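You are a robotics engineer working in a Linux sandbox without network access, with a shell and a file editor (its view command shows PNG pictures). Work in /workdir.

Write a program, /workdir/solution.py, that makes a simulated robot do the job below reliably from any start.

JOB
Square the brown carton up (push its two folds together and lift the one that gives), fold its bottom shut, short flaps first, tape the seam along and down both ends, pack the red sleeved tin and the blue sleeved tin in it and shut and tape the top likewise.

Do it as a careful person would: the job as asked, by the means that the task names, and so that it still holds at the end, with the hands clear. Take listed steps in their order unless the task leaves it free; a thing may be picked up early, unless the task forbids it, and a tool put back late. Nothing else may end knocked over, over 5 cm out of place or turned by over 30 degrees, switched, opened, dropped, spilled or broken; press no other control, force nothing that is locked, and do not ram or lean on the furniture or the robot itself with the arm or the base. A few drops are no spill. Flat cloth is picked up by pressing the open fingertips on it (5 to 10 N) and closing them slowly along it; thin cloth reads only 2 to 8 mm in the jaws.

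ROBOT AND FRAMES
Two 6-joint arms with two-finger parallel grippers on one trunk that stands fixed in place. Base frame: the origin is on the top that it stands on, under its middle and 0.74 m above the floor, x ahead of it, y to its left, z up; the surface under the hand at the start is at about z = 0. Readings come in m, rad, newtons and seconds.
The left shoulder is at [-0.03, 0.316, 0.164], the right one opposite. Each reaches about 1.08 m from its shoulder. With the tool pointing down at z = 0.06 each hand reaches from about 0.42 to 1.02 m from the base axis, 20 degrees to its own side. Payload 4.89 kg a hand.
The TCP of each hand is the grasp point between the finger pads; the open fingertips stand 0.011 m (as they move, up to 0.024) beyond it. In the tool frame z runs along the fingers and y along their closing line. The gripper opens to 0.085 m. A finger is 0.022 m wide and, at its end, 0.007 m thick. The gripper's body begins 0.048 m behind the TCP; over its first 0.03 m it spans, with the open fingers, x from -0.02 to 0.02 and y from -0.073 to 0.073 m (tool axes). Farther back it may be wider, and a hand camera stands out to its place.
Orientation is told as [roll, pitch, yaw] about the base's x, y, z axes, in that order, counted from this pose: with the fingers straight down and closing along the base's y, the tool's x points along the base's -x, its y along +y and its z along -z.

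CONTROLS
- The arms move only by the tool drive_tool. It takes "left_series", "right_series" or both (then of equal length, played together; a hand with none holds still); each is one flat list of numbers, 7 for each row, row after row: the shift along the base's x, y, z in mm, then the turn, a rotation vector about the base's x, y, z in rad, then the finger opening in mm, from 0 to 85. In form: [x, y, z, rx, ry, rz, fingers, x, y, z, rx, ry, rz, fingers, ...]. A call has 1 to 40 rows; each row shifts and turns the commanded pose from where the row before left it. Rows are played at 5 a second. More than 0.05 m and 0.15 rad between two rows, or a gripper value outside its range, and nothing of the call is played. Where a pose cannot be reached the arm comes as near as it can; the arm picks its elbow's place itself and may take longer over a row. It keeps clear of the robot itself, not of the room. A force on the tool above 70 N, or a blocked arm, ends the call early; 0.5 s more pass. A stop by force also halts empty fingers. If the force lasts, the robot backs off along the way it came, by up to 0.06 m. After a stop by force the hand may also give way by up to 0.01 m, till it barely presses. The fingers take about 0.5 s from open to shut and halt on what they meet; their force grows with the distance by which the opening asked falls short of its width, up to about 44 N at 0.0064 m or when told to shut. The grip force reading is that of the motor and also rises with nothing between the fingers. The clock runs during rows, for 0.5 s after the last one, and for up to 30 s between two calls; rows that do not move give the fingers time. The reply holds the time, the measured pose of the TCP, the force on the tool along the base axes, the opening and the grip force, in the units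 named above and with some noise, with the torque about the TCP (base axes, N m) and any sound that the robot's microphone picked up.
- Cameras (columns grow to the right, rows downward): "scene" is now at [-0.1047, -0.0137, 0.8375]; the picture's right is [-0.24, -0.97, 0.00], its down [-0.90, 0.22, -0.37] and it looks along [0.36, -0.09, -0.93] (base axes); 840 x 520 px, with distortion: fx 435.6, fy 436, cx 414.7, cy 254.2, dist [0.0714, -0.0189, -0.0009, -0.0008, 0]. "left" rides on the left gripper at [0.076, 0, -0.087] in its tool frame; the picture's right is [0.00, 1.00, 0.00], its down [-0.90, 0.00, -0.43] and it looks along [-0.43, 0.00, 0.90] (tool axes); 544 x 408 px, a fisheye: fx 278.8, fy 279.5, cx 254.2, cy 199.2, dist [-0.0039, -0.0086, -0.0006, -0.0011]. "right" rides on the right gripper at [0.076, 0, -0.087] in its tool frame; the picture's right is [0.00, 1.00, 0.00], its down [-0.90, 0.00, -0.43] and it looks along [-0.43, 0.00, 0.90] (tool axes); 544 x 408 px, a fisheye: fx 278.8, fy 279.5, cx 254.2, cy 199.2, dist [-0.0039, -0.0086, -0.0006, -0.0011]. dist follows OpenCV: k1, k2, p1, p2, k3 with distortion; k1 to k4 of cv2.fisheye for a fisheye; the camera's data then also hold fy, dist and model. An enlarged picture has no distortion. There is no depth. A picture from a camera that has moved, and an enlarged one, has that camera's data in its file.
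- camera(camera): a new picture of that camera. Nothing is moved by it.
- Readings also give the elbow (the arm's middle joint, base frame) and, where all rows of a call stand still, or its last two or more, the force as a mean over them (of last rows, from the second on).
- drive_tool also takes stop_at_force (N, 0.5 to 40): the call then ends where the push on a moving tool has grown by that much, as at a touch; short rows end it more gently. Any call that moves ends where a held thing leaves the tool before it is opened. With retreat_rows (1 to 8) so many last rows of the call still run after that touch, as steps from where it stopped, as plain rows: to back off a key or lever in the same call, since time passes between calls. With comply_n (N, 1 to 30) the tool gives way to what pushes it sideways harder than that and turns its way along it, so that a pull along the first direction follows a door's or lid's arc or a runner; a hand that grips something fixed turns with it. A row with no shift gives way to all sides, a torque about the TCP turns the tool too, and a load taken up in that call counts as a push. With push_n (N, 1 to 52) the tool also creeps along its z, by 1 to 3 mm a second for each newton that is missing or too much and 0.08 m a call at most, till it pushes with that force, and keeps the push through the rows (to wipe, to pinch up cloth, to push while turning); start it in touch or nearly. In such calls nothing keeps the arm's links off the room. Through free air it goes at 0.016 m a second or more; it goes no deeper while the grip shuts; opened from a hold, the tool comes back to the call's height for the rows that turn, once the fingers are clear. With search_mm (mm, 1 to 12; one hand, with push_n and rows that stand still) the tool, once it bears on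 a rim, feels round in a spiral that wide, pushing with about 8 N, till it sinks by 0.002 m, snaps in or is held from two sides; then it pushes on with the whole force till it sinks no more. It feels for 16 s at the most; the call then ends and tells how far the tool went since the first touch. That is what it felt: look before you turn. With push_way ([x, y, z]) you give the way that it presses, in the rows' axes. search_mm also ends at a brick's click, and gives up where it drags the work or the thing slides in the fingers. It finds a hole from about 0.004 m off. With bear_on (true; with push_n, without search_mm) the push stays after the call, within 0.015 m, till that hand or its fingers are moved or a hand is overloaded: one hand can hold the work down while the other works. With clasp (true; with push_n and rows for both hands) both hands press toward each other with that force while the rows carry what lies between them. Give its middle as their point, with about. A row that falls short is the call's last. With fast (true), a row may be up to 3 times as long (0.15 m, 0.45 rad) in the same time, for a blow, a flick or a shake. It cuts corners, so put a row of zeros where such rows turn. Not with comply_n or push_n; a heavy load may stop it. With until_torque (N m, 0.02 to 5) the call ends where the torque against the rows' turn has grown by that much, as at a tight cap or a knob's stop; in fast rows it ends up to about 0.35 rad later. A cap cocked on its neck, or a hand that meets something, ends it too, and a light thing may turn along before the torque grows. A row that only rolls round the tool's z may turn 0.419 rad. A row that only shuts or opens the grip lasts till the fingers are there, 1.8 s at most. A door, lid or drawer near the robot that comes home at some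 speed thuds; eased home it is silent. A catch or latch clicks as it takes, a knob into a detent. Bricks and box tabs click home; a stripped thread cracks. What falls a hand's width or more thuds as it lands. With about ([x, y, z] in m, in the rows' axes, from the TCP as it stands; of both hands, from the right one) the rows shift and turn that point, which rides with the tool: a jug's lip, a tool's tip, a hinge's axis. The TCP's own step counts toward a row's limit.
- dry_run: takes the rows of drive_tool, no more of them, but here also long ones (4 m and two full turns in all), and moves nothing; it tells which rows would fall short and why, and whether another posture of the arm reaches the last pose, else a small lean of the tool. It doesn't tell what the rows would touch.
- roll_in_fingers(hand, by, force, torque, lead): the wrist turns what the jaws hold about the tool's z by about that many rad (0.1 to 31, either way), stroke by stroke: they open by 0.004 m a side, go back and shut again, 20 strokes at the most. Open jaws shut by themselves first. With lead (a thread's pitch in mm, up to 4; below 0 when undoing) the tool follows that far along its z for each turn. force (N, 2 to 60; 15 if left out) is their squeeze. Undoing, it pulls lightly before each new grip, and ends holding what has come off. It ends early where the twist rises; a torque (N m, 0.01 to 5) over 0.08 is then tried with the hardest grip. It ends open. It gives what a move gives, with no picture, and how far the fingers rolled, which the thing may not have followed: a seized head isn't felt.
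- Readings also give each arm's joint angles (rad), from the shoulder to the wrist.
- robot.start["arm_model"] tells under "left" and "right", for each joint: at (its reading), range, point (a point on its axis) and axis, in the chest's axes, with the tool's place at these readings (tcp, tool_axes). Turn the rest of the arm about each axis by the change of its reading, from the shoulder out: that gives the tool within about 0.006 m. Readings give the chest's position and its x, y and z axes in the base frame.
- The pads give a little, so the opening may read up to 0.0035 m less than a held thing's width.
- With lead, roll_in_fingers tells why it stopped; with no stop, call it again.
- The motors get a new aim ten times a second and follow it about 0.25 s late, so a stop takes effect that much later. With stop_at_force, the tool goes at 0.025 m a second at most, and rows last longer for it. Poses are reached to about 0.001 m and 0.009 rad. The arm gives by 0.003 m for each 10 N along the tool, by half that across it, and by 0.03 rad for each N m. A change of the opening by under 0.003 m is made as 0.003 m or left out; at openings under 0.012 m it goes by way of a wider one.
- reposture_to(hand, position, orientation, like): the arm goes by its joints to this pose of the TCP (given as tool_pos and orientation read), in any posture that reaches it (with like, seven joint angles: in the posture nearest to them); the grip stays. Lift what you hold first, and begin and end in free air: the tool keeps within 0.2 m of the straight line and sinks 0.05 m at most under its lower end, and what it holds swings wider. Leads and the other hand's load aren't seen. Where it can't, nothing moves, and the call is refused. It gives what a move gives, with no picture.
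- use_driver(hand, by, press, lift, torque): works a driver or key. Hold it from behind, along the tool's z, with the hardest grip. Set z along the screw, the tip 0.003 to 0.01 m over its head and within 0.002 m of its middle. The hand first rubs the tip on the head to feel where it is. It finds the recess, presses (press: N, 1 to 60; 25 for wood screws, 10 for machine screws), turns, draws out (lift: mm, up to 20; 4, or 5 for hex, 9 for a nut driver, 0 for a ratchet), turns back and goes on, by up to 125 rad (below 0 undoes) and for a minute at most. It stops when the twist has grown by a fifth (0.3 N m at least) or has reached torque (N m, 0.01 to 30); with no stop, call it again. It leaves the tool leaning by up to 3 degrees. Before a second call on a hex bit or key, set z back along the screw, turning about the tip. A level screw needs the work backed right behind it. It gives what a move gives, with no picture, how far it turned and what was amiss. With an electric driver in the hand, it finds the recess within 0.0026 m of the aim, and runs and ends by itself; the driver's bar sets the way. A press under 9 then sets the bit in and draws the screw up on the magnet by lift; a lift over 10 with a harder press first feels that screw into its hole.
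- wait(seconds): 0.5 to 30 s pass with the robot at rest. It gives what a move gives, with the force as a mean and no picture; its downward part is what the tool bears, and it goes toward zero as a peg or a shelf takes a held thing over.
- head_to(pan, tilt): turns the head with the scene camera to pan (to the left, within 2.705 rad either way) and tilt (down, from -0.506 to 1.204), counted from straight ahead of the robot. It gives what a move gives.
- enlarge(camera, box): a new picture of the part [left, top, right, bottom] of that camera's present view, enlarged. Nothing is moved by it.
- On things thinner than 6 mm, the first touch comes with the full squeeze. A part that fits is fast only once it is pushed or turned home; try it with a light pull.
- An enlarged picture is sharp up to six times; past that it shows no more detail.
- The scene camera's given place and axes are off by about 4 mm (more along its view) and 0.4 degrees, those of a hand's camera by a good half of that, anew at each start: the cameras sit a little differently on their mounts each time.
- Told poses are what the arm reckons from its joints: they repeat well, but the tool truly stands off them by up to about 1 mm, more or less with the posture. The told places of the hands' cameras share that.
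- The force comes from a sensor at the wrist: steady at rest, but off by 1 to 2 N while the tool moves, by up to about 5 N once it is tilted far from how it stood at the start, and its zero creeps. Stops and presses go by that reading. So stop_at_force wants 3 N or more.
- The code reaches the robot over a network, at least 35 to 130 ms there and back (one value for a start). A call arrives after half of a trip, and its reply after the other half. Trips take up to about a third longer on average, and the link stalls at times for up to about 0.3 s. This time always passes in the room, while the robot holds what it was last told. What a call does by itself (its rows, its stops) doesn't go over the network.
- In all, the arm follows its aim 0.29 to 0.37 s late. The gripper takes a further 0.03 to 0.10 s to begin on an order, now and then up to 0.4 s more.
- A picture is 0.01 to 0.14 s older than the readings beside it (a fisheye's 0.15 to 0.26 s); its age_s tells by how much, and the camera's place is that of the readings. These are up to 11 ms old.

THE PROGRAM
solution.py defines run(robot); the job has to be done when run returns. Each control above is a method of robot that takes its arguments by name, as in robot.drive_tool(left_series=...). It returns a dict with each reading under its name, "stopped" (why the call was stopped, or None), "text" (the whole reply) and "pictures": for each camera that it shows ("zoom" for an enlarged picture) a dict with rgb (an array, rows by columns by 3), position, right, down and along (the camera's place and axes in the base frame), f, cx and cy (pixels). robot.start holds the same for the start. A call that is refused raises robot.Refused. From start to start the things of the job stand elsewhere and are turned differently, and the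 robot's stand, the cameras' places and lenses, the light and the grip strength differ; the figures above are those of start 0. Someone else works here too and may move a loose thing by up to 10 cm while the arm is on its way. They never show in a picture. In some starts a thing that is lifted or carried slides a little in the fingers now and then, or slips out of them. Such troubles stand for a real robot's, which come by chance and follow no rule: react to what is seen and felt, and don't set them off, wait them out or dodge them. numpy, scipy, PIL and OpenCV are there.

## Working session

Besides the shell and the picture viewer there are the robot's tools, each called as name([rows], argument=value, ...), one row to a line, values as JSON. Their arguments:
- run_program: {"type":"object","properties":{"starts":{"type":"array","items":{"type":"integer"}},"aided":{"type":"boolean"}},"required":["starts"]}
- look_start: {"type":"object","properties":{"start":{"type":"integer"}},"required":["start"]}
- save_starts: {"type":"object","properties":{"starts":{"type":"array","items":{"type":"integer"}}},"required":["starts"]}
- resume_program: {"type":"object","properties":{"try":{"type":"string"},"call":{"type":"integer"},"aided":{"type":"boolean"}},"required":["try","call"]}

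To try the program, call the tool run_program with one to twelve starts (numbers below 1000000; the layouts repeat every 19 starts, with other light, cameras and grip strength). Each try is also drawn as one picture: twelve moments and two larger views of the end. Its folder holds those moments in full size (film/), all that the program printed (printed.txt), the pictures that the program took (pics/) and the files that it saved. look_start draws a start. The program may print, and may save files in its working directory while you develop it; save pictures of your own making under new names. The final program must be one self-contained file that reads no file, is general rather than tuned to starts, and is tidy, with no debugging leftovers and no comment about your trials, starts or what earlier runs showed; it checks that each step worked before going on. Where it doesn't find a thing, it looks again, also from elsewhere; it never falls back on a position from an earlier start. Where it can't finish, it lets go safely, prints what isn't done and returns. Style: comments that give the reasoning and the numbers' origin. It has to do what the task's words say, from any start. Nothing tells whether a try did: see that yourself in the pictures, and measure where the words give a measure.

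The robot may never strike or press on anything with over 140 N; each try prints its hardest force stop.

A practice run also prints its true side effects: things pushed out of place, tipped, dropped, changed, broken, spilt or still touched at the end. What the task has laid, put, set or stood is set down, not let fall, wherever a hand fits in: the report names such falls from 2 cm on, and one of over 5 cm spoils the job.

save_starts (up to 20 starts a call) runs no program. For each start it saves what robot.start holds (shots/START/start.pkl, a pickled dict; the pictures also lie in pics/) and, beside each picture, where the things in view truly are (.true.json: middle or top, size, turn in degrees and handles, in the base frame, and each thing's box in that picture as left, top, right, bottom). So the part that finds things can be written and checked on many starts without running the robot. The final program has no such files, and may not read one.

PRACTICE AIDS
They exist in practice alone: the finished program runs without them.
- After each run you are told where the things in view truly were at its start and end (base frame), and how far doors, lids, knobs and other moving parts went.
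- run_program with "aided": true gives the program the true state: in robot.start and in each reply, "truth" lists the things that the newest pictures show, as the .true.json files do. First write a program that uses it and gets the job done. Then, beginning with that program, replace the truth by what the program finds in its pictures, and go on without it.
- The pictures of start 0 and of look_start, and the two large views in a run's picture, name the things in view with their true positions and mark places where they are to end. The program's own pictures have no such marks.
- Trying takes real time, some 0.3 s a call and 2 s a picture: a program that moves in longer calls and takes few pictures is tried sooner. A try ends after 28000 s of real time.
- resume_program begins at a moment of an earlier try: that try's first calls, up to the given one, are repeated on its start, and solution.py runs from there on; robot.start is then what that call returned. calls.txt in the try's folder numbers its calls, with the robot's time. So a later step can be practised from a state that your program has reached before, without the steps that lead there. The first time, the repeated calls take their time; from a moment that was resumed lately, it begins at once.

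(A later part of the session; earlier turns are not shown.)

```bash
cd /workdir; cat src/b_arm.py
```

```text
# ------------------------------------------------------------------------------------------- arms

SHUT, OPEN = 0.0, 0.085
NO_LOAD = np.zeros((0, 4))
TOOL_DOWN = np.diag([-1.0, 1.0, -1.0])   # the tool's axes where roll, pitch and yaw read zero

# The right arm's lengths and ranges, as in the robot's arm_model; the left one is its mirror image.
SHOULDER = np.array([0.06, -0.42, 0.164])
UPPER_ARM, FOREARM, SIDE_STEP, WRIST, HAND = 0.425, 0.392, 0.134, 0.1, 0.242
JOINT_LOW = np.array([-2.967, -1.658, 0.035, -1.152, 0.25, -3.054])   # 5th: off the wrist's singularity
JOINT_HIGH = np.array([2.967, 1.955, 2.862, 4.765, 2.89, 3.054])
FOLDED_BACK = np.array([0.1, -0.8, 1.9, 1.6, 2.1, 0.0])   # out of the scene camera's view of the table

# An arm as capsules: base, shoulder, upper arm, elbow, forearm, three wrist parts, the gripper's
# links, its fingertips, the camera and the block opposite it. Against the room each is a row of balls.
RADII = np.array([0.06, 0.06, 0.05, 0.055, 0.038, 0.04, 0.04, 0.04, 0.024, 0.012, 0.02, 0.026])
LINKS, FINGERS = 8, 9
BALL_COUNTS = [2, 2, 8, 3, 9, 4, 4, 4, 5, 4, 2, 1]
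BALL_PART = np.repeat(np.arange(len(RADII)), BALL_COUNTS)
BALL_SHARE = np.concatenate([np.linspace(0, 1, count) for count in BALL_COUNTS])[:, None]
# Parts that can meet, with the gap at which the controller starts to hold them apart.
PAIR_A, PAIR_B, PAIR_GAP = map(np.array, zip(
    *[(a, b, 0.038 if a < LINKS else 0.032 if a == LINKS else 0.022) for a in range(5, 12) for b in range(3)],
    *[(a, b, {7: 0.046, LINKS: 0.056}.get(a, 0.03)) for a in range(7, 12) for b in (3, 4)], (4, 0, 0.03), (4, 1, 0.03)))
PADDING = np.where(BALL_PART < LINKS, 0.018, 0.0025)   # against the other arm; the grippers may come nearer
# The head's post, its foot and its bracket, as capsules.
POST_FROM = np.array([[0, 0, 0.1], [0, 0, 0], [0.05, 0, 0.09]])
POST_TO = np.array([[-0.12, 0, 0.8], [0, 0, 0.05], [-0.06, 0, 0.09]])
POST_RADII = np.array([0.03, 0.055, 0.03])
MOUNTS = [(pose(foot * (X + Y)), np.array([half, half, height]))   # where the post and the arms stand on the table
          for foot, half, height in ((0 * Z, 0.05, 0.02), (SHOULDER, 0.085, 0.06), (SHOULDER * [1, -1, 1], 0.085, 0.06))]


def fingertip(rotation, opening, towards):
    """In the tool frame, the point of the fingertips that lies farthest in a direction."""
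    reach = np.interp(opening, [0, 0.03, 0.05, 0.07, 0.085], [0.024, 0.0236, 0.0215, 0.017, 0.011])
    corners = np.array([[x, side * (opening / 2 + y), reach]
                        for x in (-0.011, 0.011) for y in (0, 0.007) for side in (1, -1)])
    along = corners @ rotation.T @ towards
    return corners[along > along.max() - 1e-4].mean(0)


def touching(point, rotation, opening, towards):
    """The tool pose whose fingertips, pushing in a direction, just touch a point."""
    return placed(fingertip(rotation, opening, towards), point, rotation)


def leaning(away, lean, camera):
    """A hand that comes from above, its wrist leant in the direction `away`, its camera on one side."""
    return axes(-Z * cos(lean) - away * sin(lean), camera)


class Arm:
    """One arm: its geometry, its last readings and what it was last told."""

    def __init__(self, side):
        self.side = side
        self.mirror = np.diag([1, -1 if side == "left" else 1, 1, 1.0])
        self.aim = None             # the commanded pose; rows are steps from it
        self.opening = OPEN
        self.load = NO_LOAD         # what the hand holds, as balls in the tool frame

    def read(self, reply):
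        def reading(name):
            return np.array(reply[f"{self.side}_{name}"])

        self.tool = pose(reading("tool_pos"), Rotation.from_euler("xyz", reading("orientation")).as_matrix() @ TOOL_DOWN)
        self.joints = np.delete(reading("joint angles"), 2)   # the third of the seven is a dummy
        self.force, self.torque, self.width = reading("wrist_force"), reading("wrist_torque"), reading("grip_width")

    def solve(self, tools):
        """Joint angles for tool poses (elbow up, wrist unflipped), and which of the poses are in reach."""
        tools = self.mirror @ tools @ self.mirror
        x, z = tools[..., :3, 0], tools[..., :3, 2]
        wrist = tools[..., :3, 3] - HAND * z - SHOULDER
        radius = norm(wrist[..., :2])
        pan = wrapped(np.arctan2(wrist[..., 1], wrist[..., 0]) - np.arcsin(np.minimum(SIDE_STEP / radius, 1)), 2 * np.pi)
        ahead = np.stack([np.cos(pan), np.sin(pan), 0 * pan], -1)
        bend = np.arccos(np.clip(dot(z, np.cross(Z, ahead)), -1, 1))
        pitch = np.arctan2(-dot(z, ahead), -z[..., 2])
        link = ahead * np.cos(pitch)[..., None] - Z * np.sin(pitch)[..., None]
        out, up = dot(wrist - WRIST * link, ahead), (wrist - WRIST * link)[..., 2]
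        cosine = (out ** 2 + up ** 2 - UPPER_ARM ** 2 - FOREARM ** 2) / (2 * UPPER_ARM * FOREARM)
        elbow = np.arccos(np.clip(cosine, -1, 1))
        lift = np.arctan2(out, up) - np.arctan2(FOREARM * np.sin(elbow), UPPER_ARM + FOREARM * np.cos(elbow))
        middle = (JOINT_LOW[3] + JOINT_HIGH[3]) / 2
        nod = middle + wrapped(lift + elbow - pitch - middle, 2 * np.pi)
        roll = np.arctan2(dot(np.cross(x, link), z), -dot(link, x))
        return np.stack([pan, lift, elbow, nod, bend, roll], -1), (radius > SIDE_STEP) & (np.abs(cosine) < 1)

    def shape(self, joints, opening=OPEN):
        """The tool poses at these joint angles, and both ends of each capsule."""
        pan, lift, elbow, nod, bend, roll = (joints[..., k, None] for k in range(6))
        ahead = X * np.cos(pan) + Y * np.sin(pan)
        aside = np.cross(Z, ahead)
        upper = Z * np.cos(lift) + ahead * np.sin(lift)
        fore = Z * np.cos(lift + elbow) + ahead * np.sin(lift + elbow)
        pitch = lift + elbow - nod
        link = ahead * np.cos(pitch) - Z * np.sin(pitch)
        z = aside * np.cos(bend) - (Z * np.cos(pitch) + ahead * np.sin(pitch)) * np.sin(bend)
        x = -link * np.cos(roll) - np.cross(z, link) * np.sin(roll)
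        base = SHOULDER + 0 * ahead
        knee = base + 0.007 * aside + UPPER_ARM * upper
        first = knee + FOREARM * fore
        second = first + (SIDE_STEP - 0.007) * aside
        third = second + WRIST * link
        tools = np.zeros(joints.shape[:-1] + (4, 4))
        tools[..., :3, :], tools[..., 3, 3] = np.stack([x, np.cross(z, x), z, third + HAND * z], -1), 1
        tip = opening / 2 + 0.003
        capsules = [(base - 0.1 * Z, base + 0.02 * Z), (base + 0.038 * aside, base + 0.158 * aside),
                    (base + 0.138 * aside, base + 0.138 * aside + 0.4 * upper),
                    (knee + 0.02 * aside, knee + 0.14 * aside), (knee + 0.01 * fore, knee + 0.39 * fore),
                    (first - 0.02 * aside, first + 0.12 * aside), (second - 0.01 * link, second + 0.11 * link),
                    (third - 0.02 * z, third + 0.11 * z)]
        capsules += [(apply(tools, a), apply(tools, b)) for a, b in (
            ([0, -0.05, -0.05], [0, 0.05, -0.05]), ([0, -tip, 0.002], [0, tip, 0.002]),
            ([0.05, 0, -0.112], [0.083, 0, -0.1]), ([-0.04, 0, -0.103], [-0.04, 0, -0.103]))]
        starts, ends = (np.stack(points, -2) @ self.mirror[:3, :3] for points in zip(*capsules))
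        return self.mirror @ tools @ self.mirror, starts, ends

    def body(self, joints, opening, load):
        """The arm with its load as balls, and its room from its own parts, the post and its joints' ends."""
        tools, a, b = self.shape(joints, opening)
        own = segment_distance(a[..., PAIR_A, :], b[..., PAIR_A, :], a[..., PAIR_B, :], b[..., PAIR_B, :])
        own = (own - RADII[PAIR_A] - RADII[PAIR_B] - PAIR_GAP).min(-1)
        centres = np.concatenate([a[..., BALL_PART, :] * (1 - BALL_SHARE) + b[..., BALL_PART, :] * BALL_SHARE,
                                  apply(tools, load[:, :3])], -2)
        radii = np.concatenate([RADII[BALL_PART], load[:, 3]]) + 0 * centres[..., 0]
        post = segment_distance(centres[..., None, :], centres[..., None, :], POST_FROM, POST_TO) - POST_RADII
        held = centres[..., len(BALL_PART):, None, :]   # the controller does not keep this off the arm's first links
        links = segment_distance(held, held, a[..., None, :3, :], b[..., None, :3, :]) - RADII[:3] - load[:, 3:] - 0.01
        limits = np.minimum(joints - JOINT_LOW, JOINT_HIGH - joints).min(-1) * 0.2   # 0.05 rad counts as 1 cm
        stretch = (1 - np.cos(joints[..., 2])) * UPPER_ARM * FOREARM / (UPPER_ARM + FOREARM)   # the reach that is left
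        # The arm's own shape is known better than the room's, so a third of the room will do there.
        room = np.min([3 * own, limits, stretch, (post.min(-1) - radii).min(-1), links.min((-1, -2), initial=1)], 0)
        return np.concatenate([centres, radii[..., None]], -1), room

    def balls(self):
        return self.body(self.joints, self.width, self.load)[0]


def room_between(balls, others):
    """For each set of one arm's balls, its room from the other arm's. Balls beyond the arm's own are its load."""
    return ball_distance(*(part + np.pad(PADDING, (0, part.shape[-2] - len(PADDING)), "edge")[:, None] * [0, 0, 0, 1] for part in (balls, others)))


class Move:
    """One way to do something with one hand: the tool's poses, and whatever names that way."""

    def __init__(self, poses, way=None):
        self.poses, self.way = list(poses), way
        self.arm = self.opening = self.balls = self.room = None   # known once it has been rated
        self.moved = NO_LOAD   # the balls of a thing that it moves along


MAP_LOW, MAP_STEP, MAP_SHAPE = np.array([-0.2, -1.2]), 0.005, (190, 380)   # the table map's corner, cell, x by y
CLUTTER_HEIGHT = 0.035   # of trays and the like on the bench; moves keep more room over them where they can
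LOOSE_HEIGHT = 0.06      # the tins and the gun are no taller
ENOUGH, PLENTY = 0.012, 0.02   # room with which to stop searching, and beyond which a move gets no better
AT_ONCE = 200   # moves that are rated together


def map_value(table_map, points):
    cell = np.clip(np.rint((points[..., :2] - MAP_LOW) / MAP_STEP).astype(int), 0, np.array(MAP_SHAPE) - 1)
    return table_map[cell[..., 0], cell[..., 1]]


def map_of(balls):
    """Each map cell's distance from where these balls come low enough to meet a thing on the table; below 0 there."""
    taken = np.zeros(MAP_SHAPE, np.uint8)
    for x, y, z, radius in balls[balls[:, 2] - balls[:, 3] < LOOSE_HEIGHT]:
        across = max(0.012, np.sqrt(radius ** 2 - max(z - LOOSE_HEIGHT, 0) ** 2))
        cv2.circle(taken, np.rint(([x, y] - MAP_LOW) / MAP_STEP).astype(int)[::-1].tolist(), round(across / MAP_STEP), 1, -1)
    taken = cv2.morphologyEx(taken, cv2.MORPH_CLOSE, np.ones((7, 7)))   # the balls sample the moves with gaps
    return (distance_transform_edt(taken == 0) - distance_transform_edt(taken)) * MAP_STEP


class Cell:
    """Both arms in their room: chooses among moves, finds ways and drives."""

    def __init__(self, robot):
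        self.robot = robot
        self.left, self.right = self.arms = Arm("left"), Arm("right")
        self.blocks = {"mounts": MOUNTS}      # by name, lists of (pose, half sizes) to keep clear of
        self.clutter = np.zeros(MAP_SHAPE)    # each map cell's distance from anything but bare table
        self.heard = ""
        self.note(robot.start)
        for arm in self.arms:
            arm.aim = arm.tool

    def note(self, reply):
        for arm in self.arms:
            arm.read(reply)
        self.heard += str(reply.get("heard") or "")

    def other(self, arm):
        return self.right if arm is self.left else self.left

    def room_at(self, balls, skip=()):
        """Each ball's room from the clutter and from all blocks but those named."""
        centres = balls[..., :3]
        room = np.hypot(map_value(self.clutter, centres), np.maximum(centres[..., 2] - CLUTTER_HEIGHT, 0))
        for name, blocks in self.blocks.items():
            for block in () if name in skip else blocks:
                room = np.minimum(room, block_distance(centres, *block))
        return room - balls[..., 3]

    def arm_room(self, arm, joints, opening, load, work=None):
        """An arm's balls and least room at these joint angles; its gripper and load may touch `work`."""
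        balls, own = arm.body(joints, opening, load)
        part = np.concatenate([BALL_PART, np.full(len(load), FINGERS)])
        room = self.room_at(balls, [work])
        room = np.where(part == FINGERS, room + 0.01, np.minimum(room, balls[..., 2] - balls[..., 3] + 0.01))
        for block in self.blocks.get(work, ()):   # the work's place is known well, so less room will do
            near = block_distance(balls[..., :3], *block) - balls[..., 3] + 0.01
            room = np.where((part == LINKS) | (part == FINGERS), room, np.minimum(room, near))
        return balls, np.minimum(own, room[..., part > 0].min(-1))   # the base cannot give way

    def rate(self, arm, moves, opening, load=NO_LOAD, work=None, beside=None):
        """Note each move's least room and the arm's balls along it, and return the rooms.

        `beside` are the other arm's balls meanwhile; without them it counts as folded back.
        """
        if not 0 < len(moves) <= AT_ONCE:
            return in_parts(lambda part: self.rate(arm, part, opening, load, work, beside), moves, AT_ONCE)
        joints, reached = arm.solve(np.array([move.poses for move in moves]))
        balls, room = self.arm_room(arm, joints, opening, load, work)
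        smooth = np.abs(np.diff(joints, axis=1)).max((1, 2), initial=0) < 2.5   # no joint has to go round
        room = np.where(reached.all(1) & smooth, room.min(1), -1)
        beside = self.other(arm).body(FOLDED_BACK, OPEN, NO_LOAD)[0] if beside is None else beside
        if len(beside) and (room > 0).any():
            room[room > 0] = np.minimum(room[room > 0], room_between(balls[room > 0], beside))
        for move, move.balls, move.room in zip(moves, balls, room):
            move.arm, move.opening = arm, opening
        return room

    @staticmethod
    def merit(room):
        """Room counts up to PLENTY; earlier moves in a list are liked a little better."""
        return np.where(room > 0, np.minimum(room, PLENTY) - np.linspace(0, 0.006, len(room)), -np.inf)

    def choose(self, arm, moves, opening, load=NO_LOAD, work=None, beside=None):
        """The roomiest of the moves."""
        room = self.rate(arm, moves, opening, load, work, beside)
        if not (room > 0).any():
            raise Trouble(f"the {arm.side} arm has no room to work on the {work}")
        return moves[self.merit(room).argmax()]

    def choose_arm(self, arms, moves, opening, work):
        """The roomiest of the moves, made by whichever of these arms has more room for it."""
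        arm = max(arms, key=lambda arm: self.merit(self.rate(arm, moves, opening, work=work)).max(initial=-1))
        return self.choose(arm, moves, opening, work=work)

    def choose_pair(self, left_moves, left_opening, right_moves, right_opening, work):
        """The roomiest pair of moves for both hands at once."""
        left_merit = self.merit(self.rate(self.left, left_moves, left_opening, work=work, beside=NO_LOAD))
        right_room = self.rate(self.right, right_moves, right_opening, work=work, beside=NO_LOAD)
        rights = [move for move in right_moves if move.room > 0]
        best, pair = -np.inf, None
        for k in np.argsort(-left_merit)[:12] if rights else ():
            room = np.minimum(right_room[right_room > 0], left_moves[k].room)
            room = np.minimum(room, room_between(np.array([move.balls for move in rights]), left_moves[k].balls))
            merit = self.merit(room) - 0.006 * k / len(left_moves)
            if merit.max() > best:
                best, pair, least = merit.max(), (left_moves[k], rights[merit.argmax()]), room[merit.argmax()]
        if pair is None:
            raise Trouble(f"the arms have no room to work on the {work} together")
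        pair[0].room = pair[1].room = least
        return pair

    def drive(self, paths, step=0.045, swing=0.14, guard=None, settle=False):
        """Take hands through lists of poses in step, at most `step` m and `swing` rad a row.

        With `guard` (N) an unexpected touch ends the move. `settle` ends it with still rows, so
        that the force is read as a mean.
        """
        rows = {arm: [arm.aim] for arm in paths}
        for k in range(max(map(len, paths.values()))):
            goals = {arm: path[min(k, len(path) - 1)] for arm, path in paths.items()}
            count = int(max((apart(rows[arm][-1], goal) / np.array([step, swing])).max()
                            for arm, goal in goals.items()) - 1e-6) + 1
            for arm, goal in goals.items():
                rows[arm] += [blend(rows[arm][-1], goal, (n + 1) / count) for n in range(count)]
        series = {}
        for arm, poses in rows.items():
            poses += poses[-1:] * 3 * settle
            series[arm] = np.array([[*(b[:3, 3] - a[:3, 3]) * 1000, *twist(a, b), arm.opening * 1000]
                                    for a, b in zip(poses, poses[1:])])
        for first in range(0, max(map(len, series.values())), 40):
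            call = {f"{arm.side}_series": part[first:first + 40].ravel().tolist() for arm, part in series.items()}
            reply = self.robot.drive_tool(**call, **({"stop_at_force": guard} if guard else {}))
            self.note(reply)
            for arm, poses in rows.items():
                arm.aim = poses[min(first + 40, len(poses) - 1)]
                short, cut_off = apart(arm.aim, arm.tool)[0], f"{arm.side} hand out of reach" in reply["text"]
                if reply["stopped"] or cut_off:
                    arm.aim = arm.tool   # after either, the controller goes on from where the tool is
                if short > (0.004 if cut_off else 0.02) and not reply["stopped"]:
                    raise Trouble(f"the {arm.side} arm fell short")
            if any(f"{arm.side} hand): the held thing left" in str(reply["stopped"]) and not len(arm.load) for arm in paths):
                # Card that both fingers only pushed on can count as held; that is no reason to stop.
                row = first + int(re.search(r"row (\d+)", reply["stopped"])[1])
                return self.drive({arm: poses[row:] for arm, poses in rows.items()}, step, swing, guard, settle)
            if reply["stopped"]:
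                raise Trouble(f"a move was stopped ({reply['stopped']})")

    def grip(self, arm, opening):
        arm.opening = opening
        self.drive({arm: [arm.aim]}, settle=True)

    def wait(self, seconds):
        self.note(self.robot.wait(seconds=seconds))

    def press(self, arm, direction, force, give, unloaded):
        """Creep until the tool pushes with `force` N; it yields by `give` m per N; `unloaded` reads as none."""
        for _ in range(8):
            missing = force - (unloaded - arm.force) @ direction
            if abs(missing) < 0.3 + 0.11 * force:
                return
            self.drive({arm: [pose(direction * np.clip(missing * give, -0.006, 0.006)) @ arm.aim]}, 0.003, settle=True)
        raise Trouble(f"the {arm.side} hand found nothing to press on")

    def lower(self, arm, goal, guard, early=0.015):
        """Go down to a pose, or to a touch up to `early` short of it: what a hand holds may have slid."""
        try:
            self.drive({arm: [goal]}, 0.005, guard=guard)
        except Trouble:
            if apart(arm.tool, goal)[0] > early:
                raise

    def withdraw(self):
        """Take the hands off whatever they are at: steep or loaded ones straight up, others back along themselves."""
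        paths = {}
        for arm in self.arms:
            way = Z if len(arm.load) or arm.tool[2, 2] < -cos(20) else -arm.tool[:3, 2]
            moves = [Move([pose(way * distance) @ arm.aim]) for distance in (0, 0.04, 0.08, 0.14, 0.2)]
            paths[arm] = moves[np.minimum(self.rate(arm, moves, arm.width, arm.load, beside=NO_LOAD), PLENTY).argmax()].poses
        with suppress(Trouble):   # what counts is that the way on is found from wherever they get to
            self.drive(paths, 0.015)

    def way_to(self, arm, goal, opening):
        """Tool poses that take an arm through free air to the joint angles `goal`."""
        other = self.other(arm).balls()

        def clearance(joints):
            balls, own = arm.body(joints, max(opening, arm.width), arm.load)
            room = np.stack([self.room_at(balls), balls[..., 2] - balls[..., 3]])[..., BALL_COUNTS[0]:]   # from things, and from the table
            room[..., np.argmax(BALL_PART == FINGERS) - BALL_COUNTS[0]:] -= 0.008   # the fingertips outreach their balls, and a load may slide
            # A wrist over its own base would leave the first joint's angle open for the controller.
            reach = (UPPER_ARM * np.sin(joints[:, 1]) + FOREARM * np.sin(joints[:, 1] + joints[:, 2])
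                     + WRIST * np.cos(joints[:, 1] + joints[:, 2] - joints[:, 3]))
            return np.column_stack([room[0], own, room_between(balls, other), reach - 0.05, room[1]])

        if clearance(goal[None])[0, :-len(arm.load) or None].min() < -0.025:   # the table holds up a load that would hang lower
            raise Trouble(f"the {arm.side} arm's goal is not free")
        corners = find_path(clearance, arm.joints, goal, np.full(6, 0.7), 0.018)
        poses = [arm.tool]
        for a, b in zip(corners, corners[1:]):
            joints = np.linspace(a, b, int(np.abs(b - a).max() / 0.01) + 2)
            fine, paces = arm.shape(joints)[0], np.clip(clearance(joints).min(1) / 0.025, 0.4, 1)   # slower where it is tight
            for this, following, pace in zip(fine, fine[1:], paces):
                if (apart(poses[-1], following) > pace * np.array([0.044, 0.135])).any():
                    poses.append(this)
            poses += [fine[-1]] * 2   # a still row keeps the arm from cutting the corner
        return poses[1:]

    def travel(self, arm, goal, opening=None, staying=None):
        """Go through free air to a tool pose. The other arm makes way first, unless it is staying."""
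        if staying is None:
            self.fold_back(self.other(arm))
        arm.opening = arm.opening if opening is None else opening
        poses = self.way_to(arm, arm.solve(goal)[0], arm.opening)
        # Counting the rows from where the tool is, rather than from its aim, cancels the arm's sag.
        arm.aim = arm.tool
        self.drive({arm: poses[:-1] + [goal]})
        arm.aim = arm.tool

    def begin(self, *moves, staying=None):
        """Bring the hands to the first poses of their moves."""
        for move in moves:
            self.travel(move.arm, move.poses[0], move.opening, staying)
            staying = move.arm

    def play(self, moves, first, last, *pace, **options):
        """Drive the poses from `first` up to `last` of one move, or of two together."""
        self.drive({move.arm: move.poses[first:last] for move in moves}, *pace, **options)

    def fold_back(self, *arms):
        """Take arms out of the way and out of the scene camera's view."""
        for arm in sorted(arms, key=lambda arm: -arm.tool[2, 3]):
            if np.abs(arm.joints - FOLDED_BACK)[:5].max() > 0.1:
                poses = self.way_to(arm, FOLDED_BACK, arm.opening)
                arm.aim = arm.tool
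                self.drive({arm: poses})
```

```bash
cd /workdir; sed -n 1,400p /tmp/src_079/e_job.py >/dev/null; grep -n "def steer" -A22 /tmp/src_079/e_job.py | sed -n 20,60p; sed -n 100,125p dev/spy.py; cat dev/kall.sh; cat /tmp/kall_079.txt
```

```text
426-        def moves(outward):
427-            found = []
428-            for lean, aside, camera in product((20, 10, 30), (0, 15, -15), (outward, -outward)):
429-                rotation = turn(Y, aside) @ leaning(outward, lean, camera)
--
784:    def steer(self):
785-        """Slide the standing box to the taping site, or half way there if no hand has room for all of it."""
786-        cell, box, goal = self.cell, self.box, self.taping_site
787-        if box.upper_end in box.flat_ends:   # no flap stands up to take it by
788-            return self.clasp(self.plan.rolling(box, Y, 0, goal))
789-        try:
790-            move = self.plan.steering(box, goal)
791-        except Trouble:
792-            goal = blend(box.ground(), goal, 0.5)
793-            move = self.plan.steering(box, goal)
794-        cell.begin(move)
795-        self.check_in_place()
796-        self.pinch(move)
797-        self.set_box(box.but(frame=goal @ inverse(box.ground()) @ box.frame), box)
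798-        cell.play([move], 2, -1, 0.01, 0.06)
799-        cell.grip(move.arm, 0.02)
800-        cell.play([move], -1, None, 0.02)
801-
802-    def pinch(self, move):
803-        """Go to a move's second pose and grip a flap there; in two steps, so that the box is not jerked."""
804-        self.cell.play([move], 1, 2, 0.008, guard=6)
805-        self.cell.grip(move.arm, 0.012)
806-        self.cell.grip(move.arm, SHUT)
        if not globals().get('AFTER'): robot.start=more[0]
        job=dev_job(robot); SPY.n,job.cell.blocks,job.cell.clutter,job.eyes.mount,(job.eyes.turned,job.eyes.turns,w)=n,blocks,clutter,mount,pan; job.plan.give_work_to(getattr(job,w)); job.__dict__.update(d)
        job.box=job.box and _ub(job.box); job.shapes=[_ub(b) for b in job.shapes]; job.rolling_site=job.rolling_site and _ub(job.rolling_site)
        for a,(a.aim,a.opening,a.load) in zip(job.cell.arms,arms): pass
        if more[1]: job.eyes.overview=Picture.__new__(Picture); job.eyes.overview.__dict__.update(more[1])
        if globals().get('AFTER'):
            for a in job.cell.arms: a.aim=a.tool; a.opening=a.width
            AFTER(job)
    else: job=dev_job(robot)
    t0=_time.time(); done=[]
    steps=[('survey',job.survey),('plan',job.choose_sites)]+[(s[0],partial(job.accomplish,s[1:])) for s in job.steps()]
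    try:
        for k,(what,step) in list(enumerate(steps))[first:globals().get('LAST')]:
            _pickle.dump((k,SPY.n,_state(job)),open('state%02d.pkl'%k,'wb')); SPY.step=what
            log('STEP %d %s real %.0f'%(k,what,_time.time()-t0)); done.append('%d@%d'%(k,SPY.n)); step()
            if k==1: log('  sites W',_mm(job.taping_site),'T',_mm(job.turning_site),job.sense,'S',_mm(job.squaring_site),_mm(job.rolling_site.frame))
        _pickle.dump((k+1,SPY.n,_state(job)),open('state%02d.pkl'%(k+1),'wb')); print('done')
    except Trouble as e:
        print('GAVE UP in',k,what,':',e,[(x.name,x.lineno) for x in _tb.extract_tb(e.__traceback__)][1:])
        try: SPY.camera(camera='scene',debug=True)
        except Exception: pass
    print('steps',' '.join(done[-3:]),'real %.0f'%(_time.time()-t0))
#!/bin/bash
cd /workdir; L=${@:-0 1 3 4 5 6 7 8 9 10 11 12 13 14 15 16 17 18}
echo $L | tr ' ' '\n' | OMP_NUM_THREADS=1 xargs -P2 -n1 python dev/kmock.py 2>&1 | sort -n | sed 's/np.float64//g' | cut -c1-${W:-400}
0  OK sim 866 cpu 42 n21   W[0.3,-0.02,45.0] S[0.28,-0.06,-83.0,-0.06] T[0.31,-0.04,25.0]+1 16s ['gunway49', 'gunway50']  
1  OK sim 819 cpu 23 n20   W[0.29,-0.0,45.0] S[0.3,0.14,-100.0,0.06] T[0.29,-0.0,45.0]+1 6s ['gunway20']  
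3  OK sim 858 cpu 36 n20   W[0.29,-0.0,45.0] S[0.3,-0.02,-83.0,-0.02] T[0.29,-0.0,45.0]+1 17s ['gunway35', 'gunway36']  
4  OK sim 875 cpu 36 n21   W[0.34,-0.07,45.0] S[0.33,-0.1,-90.0,-0.1] T[0.31,-0.08,5.0]+1 11s ['gunway51']  
5  OK sim 930 cpu 56 n22   W[0.34,-0.07,45.0] S[0.28,-0.08,-83.0,-0.08] T[0.33,-0.08,25.0]+1 10s ['gunway47', 'gunway52']  
6  OK sim 895 cpu 49 n21   W[0.32,-0.12,55.0] S[0.3,-0.11,-86.0,-0.11] T[0.33,-0.12,25.0]+1 26s ['gunway40'] {'e the carton': 5} 
7  OK sim 864 cpu 29 n21   W[0.34,-0.07,45.0] S[0.33,-0.1,-90.0,-0.1] T[0.33,-0.08,25.0]+1 10s ['gunway30']  
8  OK sim 857 cpu 29 n21   W[0.34,-0.07,45.0] S[0.33,-0.1,-90.0,-0.1] T[0.33,-0.08,25.0]+1 10s ['gunway30', 'gunway29']  
9  OK sim 825 cpu 34 n20   W[0.29,-0.0,45.0] S[0.3,-0.02,-83.0,-0.02] T[0.29,-0.0,45.0]+1 14s ['gunway29', 'gunway30']  
10  OK sim 841 cpu 27 n20   W[0.29,-0.0,45.0] S[0.3,0.08,-90.0,0.0] T[0.29,-0.0,45.0]+1 10s ['gunway35', 'gunway34']  
11  OK sim 871 cpu 33 n21   W[0.34,-0.07,45.0] S[0.33,-0.1,-90.0,-0.1] T[0.33,-0.08,25.0]+1 13s ['gunway35']  
12  OK sim 854 cpu 32 n20   W[0.29,-0.0,45.0] S[0.3,-0.02,-83.0,-0.02] T[0.29,-0.0,45.0]+1 15s ['gunway36', 'gunway37']  
13  OK sim 923 cpu 39 n23   W[0.3,-0.02,45.0] S[0.23,-0.04,-76.0,-0.08] T[0.26,-0.08,25.0]+1 12s ['gunway55', 'gunway24', 'gunway19']  
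14  OK sim 921 cpu 39 n23   W[0.3,-0.02,45.0] S[0.26,-0.02,-83.0,-0.06] T[0.23,-0.08,25.0]+1 14s ['gunway51', 'gunway21', 'gunway19']  
15  OK sim 856 cpu 51 n20   W[0.29,-0.0,45.0] S[0.3,-0.02,-83.0,-0.02] T[0.29,-0.0,45.0]+1 17s ['gunway34']  
16  OK sim 840 cpu 53 n20   W[0.29,-0.0,45.0] S[0.3,-0.02,-83.0,-0.02] T[0.29,-0.0,45.0]+1 22s ['gunway26']  
17  OK sim 850 cpu 40 n20   W[0.29,-0.0,45.0] S[0.3,-0.02,-83.0,-0.02] T[0.29,-0.0,45.0]+1 15s ['gunway33', 'gunway34']  
18  OK sim 902 cpu 45 n22   W[0.29,-0.0,45.0] S[0.23,-0.04,-76.0,-0.08] T[0.28,-0.04,25.0]+1 17s ['gunway22', 'gunway24']  

real	5m58.019s
user	11m2.460s
sys	0m3.687s
```

```bash
cd /workdir; cat > /tmp/e084.py <<'EOF'
exec(open('/tmp/ed1.py').read())
f='e_job.py'
cut(f,'    def steer(self, site):','    def pinch(self, move):','''    def steer(self, site):
        """Slide the standing box to a site by a flap, or half way there. Where no hand can take a flap, clasp it."""
        cell, box = self.cell, self.box
        for share in () if box.upper_end in box.flat_ends else (1, 0.5):
            goal = blend(box.ground(), site(), share)
            with suppress(Trouble):
                move = self.plan.steering(box, goal)
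                break
        else:
            return self.clasp(self.plan.rolling(box, Y, 0, site()))
        cell.begin(move)
        self.check_in_place()
        self.pinch(move)
        self.set_box(box.but(frame=goal @ inverse(box.ground()) @ box.frame), box)
        cell.play([move], 2, -1, 0.01, 0.06)
        cell.grip(move.arm, 0.02)
        cell.play([move], -1, None, 0.02)

''')
sub(f,'''        def placed_for(moves_of):
            return partial(self.box_is_placed, moves_of), self.steer
''','''        def placed_for(moves_of, site=lambda: self.folding_site):
            return partial(self.box_is_placed, moves_of, site), partial(self.steer, site)
''')
sub(f,'''tins, placed_for(self.plan.taping), (self.gun_is_at_hand, self.fetch_gun),
                     (lambda: end in self.box.shut, self.tape))]''','''tins, placed_for(self.plan.taping, lambda: self.plan.for_taping(self.folding_site)),
                     (self.gun_is_at_hand, self.fetch_gun), (lambda: end in self.box.shut, self.tape))]''')
sub(f,'plan.supposing(box=upside_down(self.folding_site).roofed())','plan.supposing(box=upside_down(plan.for_taping(self.folding_site)).roofed())')
EOF
python /tmp/e084.py; sed -i 's/taping_site/folding_site/g' dev/kmock.py dev/spy.py dev/see.py; sed -i "s/getattr(a,'__name__','pack')/getattr(a,'func',a).__name__/" dev/kmock.py; grep -n "taping_site" -r dev/*.py; time OMP_NUM_THREADS=1 python dev/kmock.py 2
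```

```text
2  FAIL plan: Trouble('no room to tape the box') [('choose_sites', 1570), ('folding_site', 1041), ('best', 961)] sim 9 cpu 10 n0     
real	0m11.048s
user	0m10.810s
sys	0m0.140s
```

```bash
cd /workdir; cat /tmp/l2i.py; cat dev/see.py; cat > /tmp/m2.py <<'EOF'
import sys,pickle,traceback,collections; sys.path.insert(0,'/workdir/dev')
import kmock; from kmock import S,Rob; import numpy as np
def make(k=2):
    rob=Rob(k); places,bench,clutter=pickle.load(open('/workdir/dev/surv/%d.pkl'%k,'rb'))
    S.Eyes=lambda c: None
    job=S.Job(rob); job.cell.blocks['bench']=bench; job.cell.clutter=clutter
    for n,p in places.items(): job.set_place(n,p)
    job.plan.give_work_to(job.right); return job
P=lambda f: np.round(S.table_place(f),3).tolist()
def best(candidates,moves_of,what,count=25):
    found=[]; depth[0]+=1
    try:
      for c in candidates[:count]:
        name=P(c) if isinstance(c,np.ndarray) and c.shape==(4,4) else (P(c[0]),c[1]) if isinstance(c,tuple) and getattr(c[0],'shape',0)==(4,4) else c if np.isscalar(c) else ''
        try:
            found.append((c,moves_of(c)))
            if depth[0]==1: print(what,name,[round(m.room*1000) for m in found[-1][1]])
            if S.least_room(*found[-1][1])>S.ENOUGH: break
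        except S.Trouble as e:
            if depth[0]==1: print(what,name,e,[(f.name,f.lineno) for f in traceback.extract_tb(e.__traceback__)][2:4])
    finally: depth[0]-=1
    if not found: raise S.Trouble('no room '+what)
    return max(found,key=lambda r:S.least_room(*r[1]))
depth=[0]; S.Planner.best=staticmethod(best)
EOF
cat > /tmp/m2a.py <<'EOF'
exec(open('/tmp/m2.py').read())
job=make(); plan=job.plan
with plan.supposing(without=['carton',*S.TINS]): plan.folding_site(job.places['gun'])
EOF
OMP_NUM_THREADS=1 python /tmp/m2a.py 2>&1 | cut -c1-200 | head -60
```

```text
import sys; sys.path.insert(0,'/workdir/dev')
from see import *
import kmock
from itertools import product
X,Y,Z=S.X,S.Y,S.Z
rob=kmock.Rob(2); job=S.Job(rob); cell,plan=job.cell,job.plan; L,R=cell.arms
places,cell.blocks['bench'],cell.clutter=pickle.load(open('/workdir/dev/surv/2.pkl','rb')); plan.give_work_to(R)
def room(f):
    try:
        r=f(); r=r if isinstance(r,(list,tuple)) else [r]
        return '/'.join('%d'%(1000*m.room) for m in r)
    except S.Trouble as e: return '-'+str(e)[4:5]
def taper(box):
    with plan.supposing(box=box.body()): return cell.choose(R,[S.Move(plan.taping_outline(box,plan.taping_grip))],S.HANDLE_WIDTH,S.load_of('gun',plan.taping_grip),'box')
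if __name__=='__main__':
  for x,y,yaw in product((0.35,0.37,0.39,0.41),(-0.45,-0.47,-0.49),(35,45,55,65)):
    site=S.on_table(x,y,yaw); fr=plan.floor_room([site],S.footprint(-0.104,0.104,S.OUTER[1]))[0]
    if fr<0.003: continue
    a,b=S.upside_down(site),S.Box(site,(-1,))
    print(x,y,yaw,'%d %d'%(fr*1000,1000*plan.floor_room([site],S.footprint(-0.125,0.125,S.OUTER[1]))[0]),*['%s: %s %s'%(n,room(lambda: f(a)),room(lambda: f(b))) for n,f in zip('tTSL',(taper,plan.taping,plan.short_folding,plan.long_folding))],'P',*[room(lambda: plan.packing(b,c)) for c in (1,-1)],flush=True)
# helpers for perception tests
import sys,glob,json,time,re,pickle
sys.path.insert(0,'/workdir/dev')
import numpy as np, cv2, xlib, lay
src=''.join(open('/workdir/src/'+f).read() for f in('a_geo.py','b_arm.py','c_things.py','d_see.py','e_job.py'))
S=type(sys)('S'); open('/tmp/SRC.py','w').write(src); exec(compile(src,'/tmp/SRC.py','exec'),S.__dict__)
np.set_printoptions(precision=3,suppress=True,linewidth=200)
def truth(r):
    T={}
    for l in open(r+'/truth.jsonl'):
        for t in json.loads(l)['truth']: T[t['name']]=t
    return T
def hiding(ql=None,qr=None):
    b=[S.Arm(h).body(np.array(q) if q is not None else S.FOLDED_BACK,0.085,S.NO_LOAD)[0] for h,q in(('left',ql),('right',qr))]
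    return S.robot_balls(b)
def overlay(pic,rgb,outline,frame,col=(0,255,0)):
    for look,(pts,out) in outline.groups:
        for u in pic.project(S.apply(frame,pts.reshape(-1,3))): cv2.circle(rgb,(int(round(u[0]*4)),int(round(u[1]*4))),3,col,-1,cv2.LINE_AA,2)
def shots(r):
    """(log entry, picture data) for each picture of a dev run"""
    L=[json.loads(l) for l in open(r+'/truth.jsonl')]; F=[f for f in sorted(glob.glob(r+'/pics/*.png')) if '/000_' not in f]
    F=F[-len(L):]; return [(l,xlib.loadpic(f),f) for l,f in zip(L,F)]
class FakeCell:
    def __init__(s,l,D):
        s.arms=s.left,s.right=S.Arm('left'),S.Arm('right')
        for a,q,w in zip(s.arms,l['q'],l['w']): a.joints=np.array(q); a.width=w; a.tool=a.shape(a.joints)[0]
        s.robot=s; s.D=D
    def camera(s,camera): return {'pictures':{camera:s.D}}
    def wait(s,t): pass
    def other(s,a): return s.right if a is s.left else s.left
def picture_of(l,D):
    c=FakeCell(l,D); e=S.Eyes(c); e.mount=np.array(l['corr'])
    return e.scene_picture(D) if l['cam'] in('scene','zoom') else e.hand_picture(getattr(c,l['cam']))
def mm(f): p=S.table_place(f); return '(%.0f %.0f %.1f)'%(p[0]*1000,p[1]*1000,p[2])
def true_place(l,name):
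    n,d={'carton':('brown carton',0),'gun':('red tape gun',0),'red tin':('red sleeved tin',90),'blue tin':('blue sleeved tin',90)}[name]
    return next((S.on_table(*t['centre'][:2],t['yaw']+d) for t in l['truth'] or () if t['name']==n),None)
def sheet(ims,cols,W,path='/workdir/v/a.png'):
    ims=[cv2.resize(i,(W,int(W*i.shape[0]/i.shape[1])),interpolation=cv2.INTER_AREA) for i in ims]; H=max(i.shape[0] for i in ims)
    ims=[cv2.copyMakeBorder(i,0,H-i.shape[0],0,0,0) for i in ims]; ims+=[ims[0]*0]*(-len(ims)%cols)
    cv2.imwrite(path,np.vstack([np.hstack(ims[i:i+cols]) for i in range(0,len(ims),cols)])[...,::-1])
def box_of(v): return S.Box(np.array(v[0]),tuple(v[1]),tuple(v[2]),v[3])
def masked(p,D):
    rgb=D['rgb'].copy(); m=p.image[...,3]<0.5; rgb[m]=(rgb[m]*0.6+np.array([0,0,90])).astype('u1'); return rgb
def logged(r):
    """(log entry, picture data) from replies.pkl"""
    r=sorted(glob.glob('/workdir/runs/%s*'%r))[-1]; L={}
    for l in open(r+'/truth.jsonl'): l=json.loads(l); L[l['call']]=l
    g=open(r+'/replies.pkl','rb')
    while True:
        try: k,name,rep=pickle.load(g)
        except EOFError: return
        if k in L and rep.get('pictures'): yield L[k],list(rep['pictures'].values())[0]
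def job_at(r,step,call=None):
    """a Job in the state logged before a step; with call, the arms as after that call"""
    import io
    r=sorted(glob.glob('/workdir/runs/%s*'%r))[-1]
    class U(pickle.Unpickler):
        def find_class(s,m,n): return getattr(S,n) if not m.startswith(('numpy','builtins')) else super().find_class(m,n)
    k,n,(d,blocks,clutter,mount,pan,last,ov,arms)=U(open(r+'/state%02d.pkl'%step,'rb')).load()
    if call:
        g=open(r+'/replies.pkl','rb')
        while True:
            k,name,rep=pickle.load(g)
            if k>call: break
            if 'left_tool_pos' in rep: last=rep
    rob=type('R',(),{'start':last,'Refused':KeyError})(); j=S.Job(rob); j.__dict__.update(d); j.cell.blocks,j.cell.clutter=blocks,clutter
    if isinstance(pan,tuple): j.plan.give_work_to(getattr(j,pan[2]))
    j.box=j.box and box_of(j.box); j.shapes=[box_of(b) for b in j.shapes]; j.rolling_site=j.rolling_site and box_of(j.rolling_site)
    return j
NAMES='base shoulder upper elbow fore w1 w2 w3 links fingers camera block'.split()
def why(cell,arm,tool,opening=0.085,load=S.NO_LOAD,other=None):
    q=arm.solve(tool)[0]; balls,own=arm.body(q,opening,load); part=[NAMES[k] for k in S.BALL_PART]+['load']*len(load); o={'own':round(own*1000)}
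    for n in ['clutter',*cell.blocks]:
        r=np.hypot(S.map_value(cell.clutter,balls[:,:3]),np.maximum(balls[:,2]-S.CLUTTER_HEIGHT,0))-balls[:,3] if n=='clutter' else np.min([S.block_distance(balls[:,:3],*b) for b in cell.blocks[n]] or [1+0*balls[:,3]],0)-balls[:,3]
        r[:S.BALL_COUNTS[0]]=1
        if r.min()<0.03: o[n]=(part[r.argmin()],round(r.min()*1000))
    ob=cell.other(arm).balls() if other is None else other
    D=S.norm(balls[:,None,:3]-ob[None,:,:3])-balls[:,None,3]-ob[None,:,3]; i,k=np.unravel_index(D.argmin(),D.shape); o['arms']=(part[i],NAMES[S.BALL_PART[k]] if k<len(S.BALL_PART) else 'load',round(D.min()*1000),round(float(S.room_between(balls[None],ob)[0])*1000))
    return o
to tape the box [0.37, -0.472, 65.0] the arms have no room to roll the box [('closing', 1096), ('rolling', 1207)]
to tape the box [0.355, -0.472, 65.0] the left arm has no room to work on the box [('closing', 1095), ('long_folding', 1281)]
to tape the box [0.37, -0.486, 65.0] the arms have no room to roll the box [('closing', 1096), ('rolling', 1207)]
to tape the box [0.355, -0.486, 65.0] the left arm has no room to work on the box [('closing', 1095), ('long_folding', 1281)]
to tape the box [0.34, -0.472, 65.0] the right arm has no room to work on the box [('closing', 1095), ('taping', 1307)]
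to tape the box [0.37, -0.472, 55.0] the right arm has no room to work on the box [('closing', 1095), ('taping', 1307)]
to tape the box [0.37, -0.486, 75.0] the left arm has no room to work on the box [('closing', 1095), ('long_folding', 1281)]
to tape the box [0.34, -0.486, 65.0] the left arm has no room to work on the box [('closing', 1095), ('taping', 1311)]
to tape the box [0.355, -0.5, 65.0] the left arm has no room to work on the box [('closing', 1095), ('long_folding', 1281)]
to tape the box [0.355, -0.486, 55.0] the right arm has no room to work on the box [('closing', 1095), ('taping', 1307)]
to tape the box [0.355, -0.486, 75.0] the left arm has no room to work on the box [('closing', 1095), ('taping', 1311)]
to tape the box [0.37, -0.5, 75.0] the left arm has no room to work on the box [('closing', 1095), ('taping', 1311)]
to tape the box [0.34, -0.5, 65.0] the left arm has no room to work on the box [('closing', 1095), ('taping', 1311)]
to tape the box [0.355, -0.5, 75.0] the left arm has no room to work on the box [('closing', 1095), ('taping', 1311)]
to tape the box [0.34, -0.5, 75.0] the left arm has no room to work on the box [('closing', 1095), ('taping', 1311)]
to tape the box [0.34, -0.5, 55.0] the right arm has no room to work on the box [('closing', 1095), ('taping', 1307)]
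to tape the box [0.37, -0.514, 75.0] the left arm has no room to work on the box [('closing', 1095), ('taping', 1311)]
to tape the box [0.34, -0.514, 65.0] the left arm has no room to work on the box [('closing', 1095), ('taping', 1311)]
to tape the box [0.355, -0.514, 75.0] the left arm has no room to work on the box [('closing', 1095), ('taping', 1311)]
to tape the box [0.34, -0.514, 75.0] the left arm has no room to work on the box [('closing', 1095), ('taping', 1311)]
to tape the box [0.34, -0.528, 65.0] the left arm has no room to work on the box [('closing', 1095), ('taping', 1311)]
to tape the box [0.355, -0.528, 75.0] the left arm has no room to work on the box [('closing', 1095), ('taping', 1311)]
to tape the box [0.34, -0.528, 75.0] the left arm has no room to work on the box [('closing', 1095), ('taping', 1311)]
to tape the box [0.34, -0.542, 75.0] the left arm has no room to work on the box [('closing', 1095), ('taping', 1311)]
to tape the box [0.34, -0.556, 75.0] the left arm has no room to work on the box [('closing', 1095), ('taping', 1311)]
to tape the box [0.385, -0.472, 55.0] the arms have no room to roll the box [('closing', 1096), ('rolling', 1207)]
to tape the box [0.355, -0.514, 65.0] the left arm has no room to work on the box [('closing', 1095), ('long_folding', 1281)]
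to tape the box [0.34, -0.486, 55.0] the right arm has no room to work on the box [('closing', 1095), ('taping', 1307)]
to tape the box [0.37, -0.5, 65.0] the left arm has no room to work on the box [('closing', 1095), ('long_folding', 1281)]
to tape the box [0.34, -0.486, 75.0] the left arm has no room to work on the box [('closing', 1095), ('taping', 1311)]
to tape the box [0.37, -0.472, 75.0] the left arm has no room to work on the box [('closing', 1095), ('long_folding', 1281)]
to tape the box [0.37, -0.486, 55.0] the arms have no room to roll the box [('closing', 1096), ('rolling', 1207)]
to tape the box [0.355, -0.542, 75.0] the left arm has no room to work on the box [('closing', 1095), ('taping', 1311)]
to tape the box [0.34, -0.57, 75.0] the left arm has no room to work on the box [('closing', 1095), ('taping', 1311)]
to tape the box [0.37, -0.528, 75.0] the left arm has no room to work on the box [('closing', 1095), ('taping', 1311)]
to tape the box [0.34, -0.584, 75.0] the left arm has no room to work on the box [('closing', 1095), ('taping', 1311)]
to tape the box [0.355, -0.556, 75.0] the left arm has no room to work on the box [('closing', 1095), ('taping', 1311)]
to tape the box [0.34, -0.598, 75.0] the left arm has no room to work on the box [('closing', 1095), ('taping', 1311)]
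to tape the box [0.34, -0.612, 75.0] the left arm has no room to work on the box [('closing', 1095), ('taping', 1311)]
to tape the box [0.355, -0.472, 75.0] the left arm has no room to work on the box [('closing', 1095), ('taping', 1311)]
to tape the box [0.355, -0.472, 55.0] the right arm has no room to work on the box [('closing', 1095), ('taping', 1307)]
to tape the box [0.37, -0.514, 65.0] the left arm has no room to work on the box [('closing', 1095), ('long_folding', 1281)]
to tape the box [0.34, -0.626, 75.0] the left arm has no room to work on the box [('closing', 1095), ('taping', 1311)]
to tape the box [0.355, -0.5, 55.0] the arms have no room to roll the box [('closing', 1096), ('rolling', 1207)]
to tape the box [0.34, -0.64, 75.0] the left arm has no room to work on the box [('closing', 1095), ('taping', 1311)]
to tape the box [0.385, -0.472, 65.0] the arms have no room to roll the box [('closing', 1096), ('rolling', 1207)]
to tape the box [0.385, -0.486, 65.0] the arms have no room to roll the box [('closing', 1096), ('rolling', 1207)]
to tape the box [0.385, -0.5, 65.0] the arms have no room to roll the box [('closing', 1096), ('rolling', 1207)]
to tape the box [0.385, -0.472, 75.0] the left arm has no room to work on the box [('closing', 1095), ('long_folding', 1281)]
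to tape the box [0.385, -0.486, 75.0] the left arm has no room to work on the box [('closing', 1095), ('long_folding', 1281)]
Traceback (most recent call last):
  File "/tmp/m2a.py", line 3, in <module>
    with plan.supposing(without=['carton',*S.TINS]): plan.folding_site(job.places['gun'])
                                                     ~~~~~~~~~~~~~~~~~^^^^^^^^^^^^^^^^^^^
  File "SRC", line 1041, in folding_site
  File "<string>", line 22, in best
S.Trouble: no room to tape the box
```

View /workdir/shots/2/pics/000_scene.png

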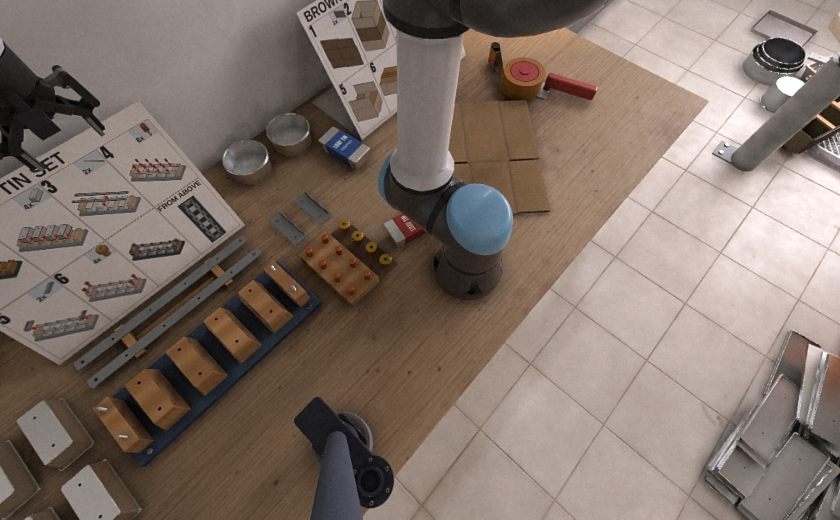

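```bash
cd /workdir; cat > /tmp/m2b.py <<'EOF'
exec(open('/tmp/m2.py').read())
import cv2
from itertools import product
job=make(); plan=job.plan; cell=job.cell
im=np.clip(cell.clutter/0.15,0,1)*200+(cell.clutter>0)*55
im=cv2.cvtColor(im.astype('u1'),cv2.COLOR_GRAY2BGR); K=3
im=cv2.resize(im,None,fx=K,fy=K,interpolation=cv2.INTER_NEAREST)
def px(p): return tuple(((np.array(p[:2])-S.MAP_LOW)/S.MAP_STEP*K)[::-1].astype(int).tolist())
for n,bl in cell.blocks.items():
    for f,h in bl:
        c=[px(S.apply(f,np.array([a*h[0],b*h[1],0]))) for a,b in((1,1),(1,-1),(-1,-1),(-1,1))]; cv2.polylines(im,[np.array(c)],True,(0,0,255),1)
for x in np.arange(-0.1,0.8,0.1):
    for y in np.arange(-1.1,0.7,0.1): cv2.circle(im,px((x,y)),2,(255,0,0),-1)
cv2.circle(im,px((0,0)),5,(0,255,0),-1)
cv2.imwrite('v/a.png',im[::-1,::-1])
def room(f):
    try:
        r=f(); r=r if isinstance(r,(list,tuple)) else [r]
        return '/'.join('%d'%(1000*m.room) for m in r)
    except S.Trouble as e: return '-'
with plan.supposing(without=['carton',*S.TINS]):
  for x,y in product((0.29,0.32,0.35,0.38),(-0.43,-0.47,-0.51,-0.56,-0.62)):
    o=[]
    for yaw in (0,20,45,65,90,120,150):
        site=S.on_table(x,y,yaw)
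        if plan.floor_room([site],S.footprint(-0.104,0.104,S.OUTER[1]))[0]<0.003: continue
        o.append('%d:%s,%s,%s'%(yaw,*[room(lambda: plan.rolling(S.upside_down(site,(-1,)),S.Y,s,site)[0]) for s in(0,1,-1)]))
    print(x,y,*o)
  for a,b in (((0.37,-0.472,65),(0.37,-0.472,45)),):
    for box in (S.upside_down(S.on_table(*a)),S.Box(S.on_table(*a),(-1,))):
        print(room(lambda: plan.steering(box.but(folded=(65,65,52,52)),S.on_table(*b))))
EOF
OMP_NUM_THREADS=1 python /tmp/m2b.py 2>&1 | cut -c1-200 | head -60
```

```text
0.29 -0.43 0:5,-,- 20:5,-,-
0.29 -0.47 0:14,-,- 20:11,-,- 45:-,-,- 65:-,-,- 90:-,-,- 120:-,-,- 150:-,-,-
0.29 -0.51 0:14,-,- 20:20,-,- 45:-,-,- 65:-,-,- 90:-,-,- 120:-,-,- 150:1,-,-
0.29 -0.56 0:17,-,- 20:19,-,- 45:-,-,- 65:-,-,- 90:-,-,- 120:15,-,- 150:20,-,3
0.29 -0.62 0:3,-,- 20:7,-,- 45:-,-,- 65:-,-,- 90:-,-,- 120:26,-,27 150:-,-,-
0.32 -0.43 0:20,-,- 20:10,-,-
0.32 -0.47 0:31,-,- 20:18,-,- 45:6,-,- 65:-,-,- 90:-,-,- 120:-,-,- 150:19,-,-
0.32 -0.51 0:20,-,- 20:22,-,- 45:-,-,- 65:-,-,- 90:-,-,- 120:0,-,- 150:25,-,8
0.32 -0.56 0:30,-,- 20:19,-,- 45:-,-,- 65:-,-,- 90:-,-,- 120:19,-,- 150:27,-,15
0.32 -0.62 0:2,-,- 20:19,-,- 45:3,-,- 65:-,-,- 90:-,-,- 120:32,15,22 150:6,13,13
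0.35 -0.43 0:20,7,7 20:10,-,-
0.35 -0.47 0:35,-,0 20:15,-,- 45:19,-,- 65:-,-,- 90:-,-,- 120:-,-,- 150:20,-,18
0.35 -0.51 0:20,-,- 20:14,-,- 45:16,-,- 65:-,-,- 90:-,-,- 120:18,-,- 150:23,-,10
0.35 -0.56 0:30,-,- 20:14,-,- 45:8,-,- 65:-,-,- 90:-,-,- 120:19,-,- 150:9,9,-
0.35 -0.62 0:2,-,- 20:15,-,- 45:10,-,- 65:-,-,- 90:-,-,- 120:19,11,9 150:9,9,-
0.38 -0.43 0:7,5,7 20:10,-,-
0.38 -0.47 0:5,-,1 20:6,-,- 45:21,-,- 65:-,-,- 90:-,-,- 150:19,11,-
0.38 -0.51 0:5,-,- 45:4,-,- 65:-,-,- 90:-,-,-
0.38 -0.56 0:5,-,- 65:-,-,- 90:-,-,-
0.38 -0.62 0:0,-,- 90:-,-,-
to take the box by a flap  the left arm has no room to work on the box [('choose', 502)]
to take the box by a flap  [18]
18
to take the box by a flap  the left arm has no room to work on the box [('choose', 502)]
to take the box by a flap  [38]
20
```

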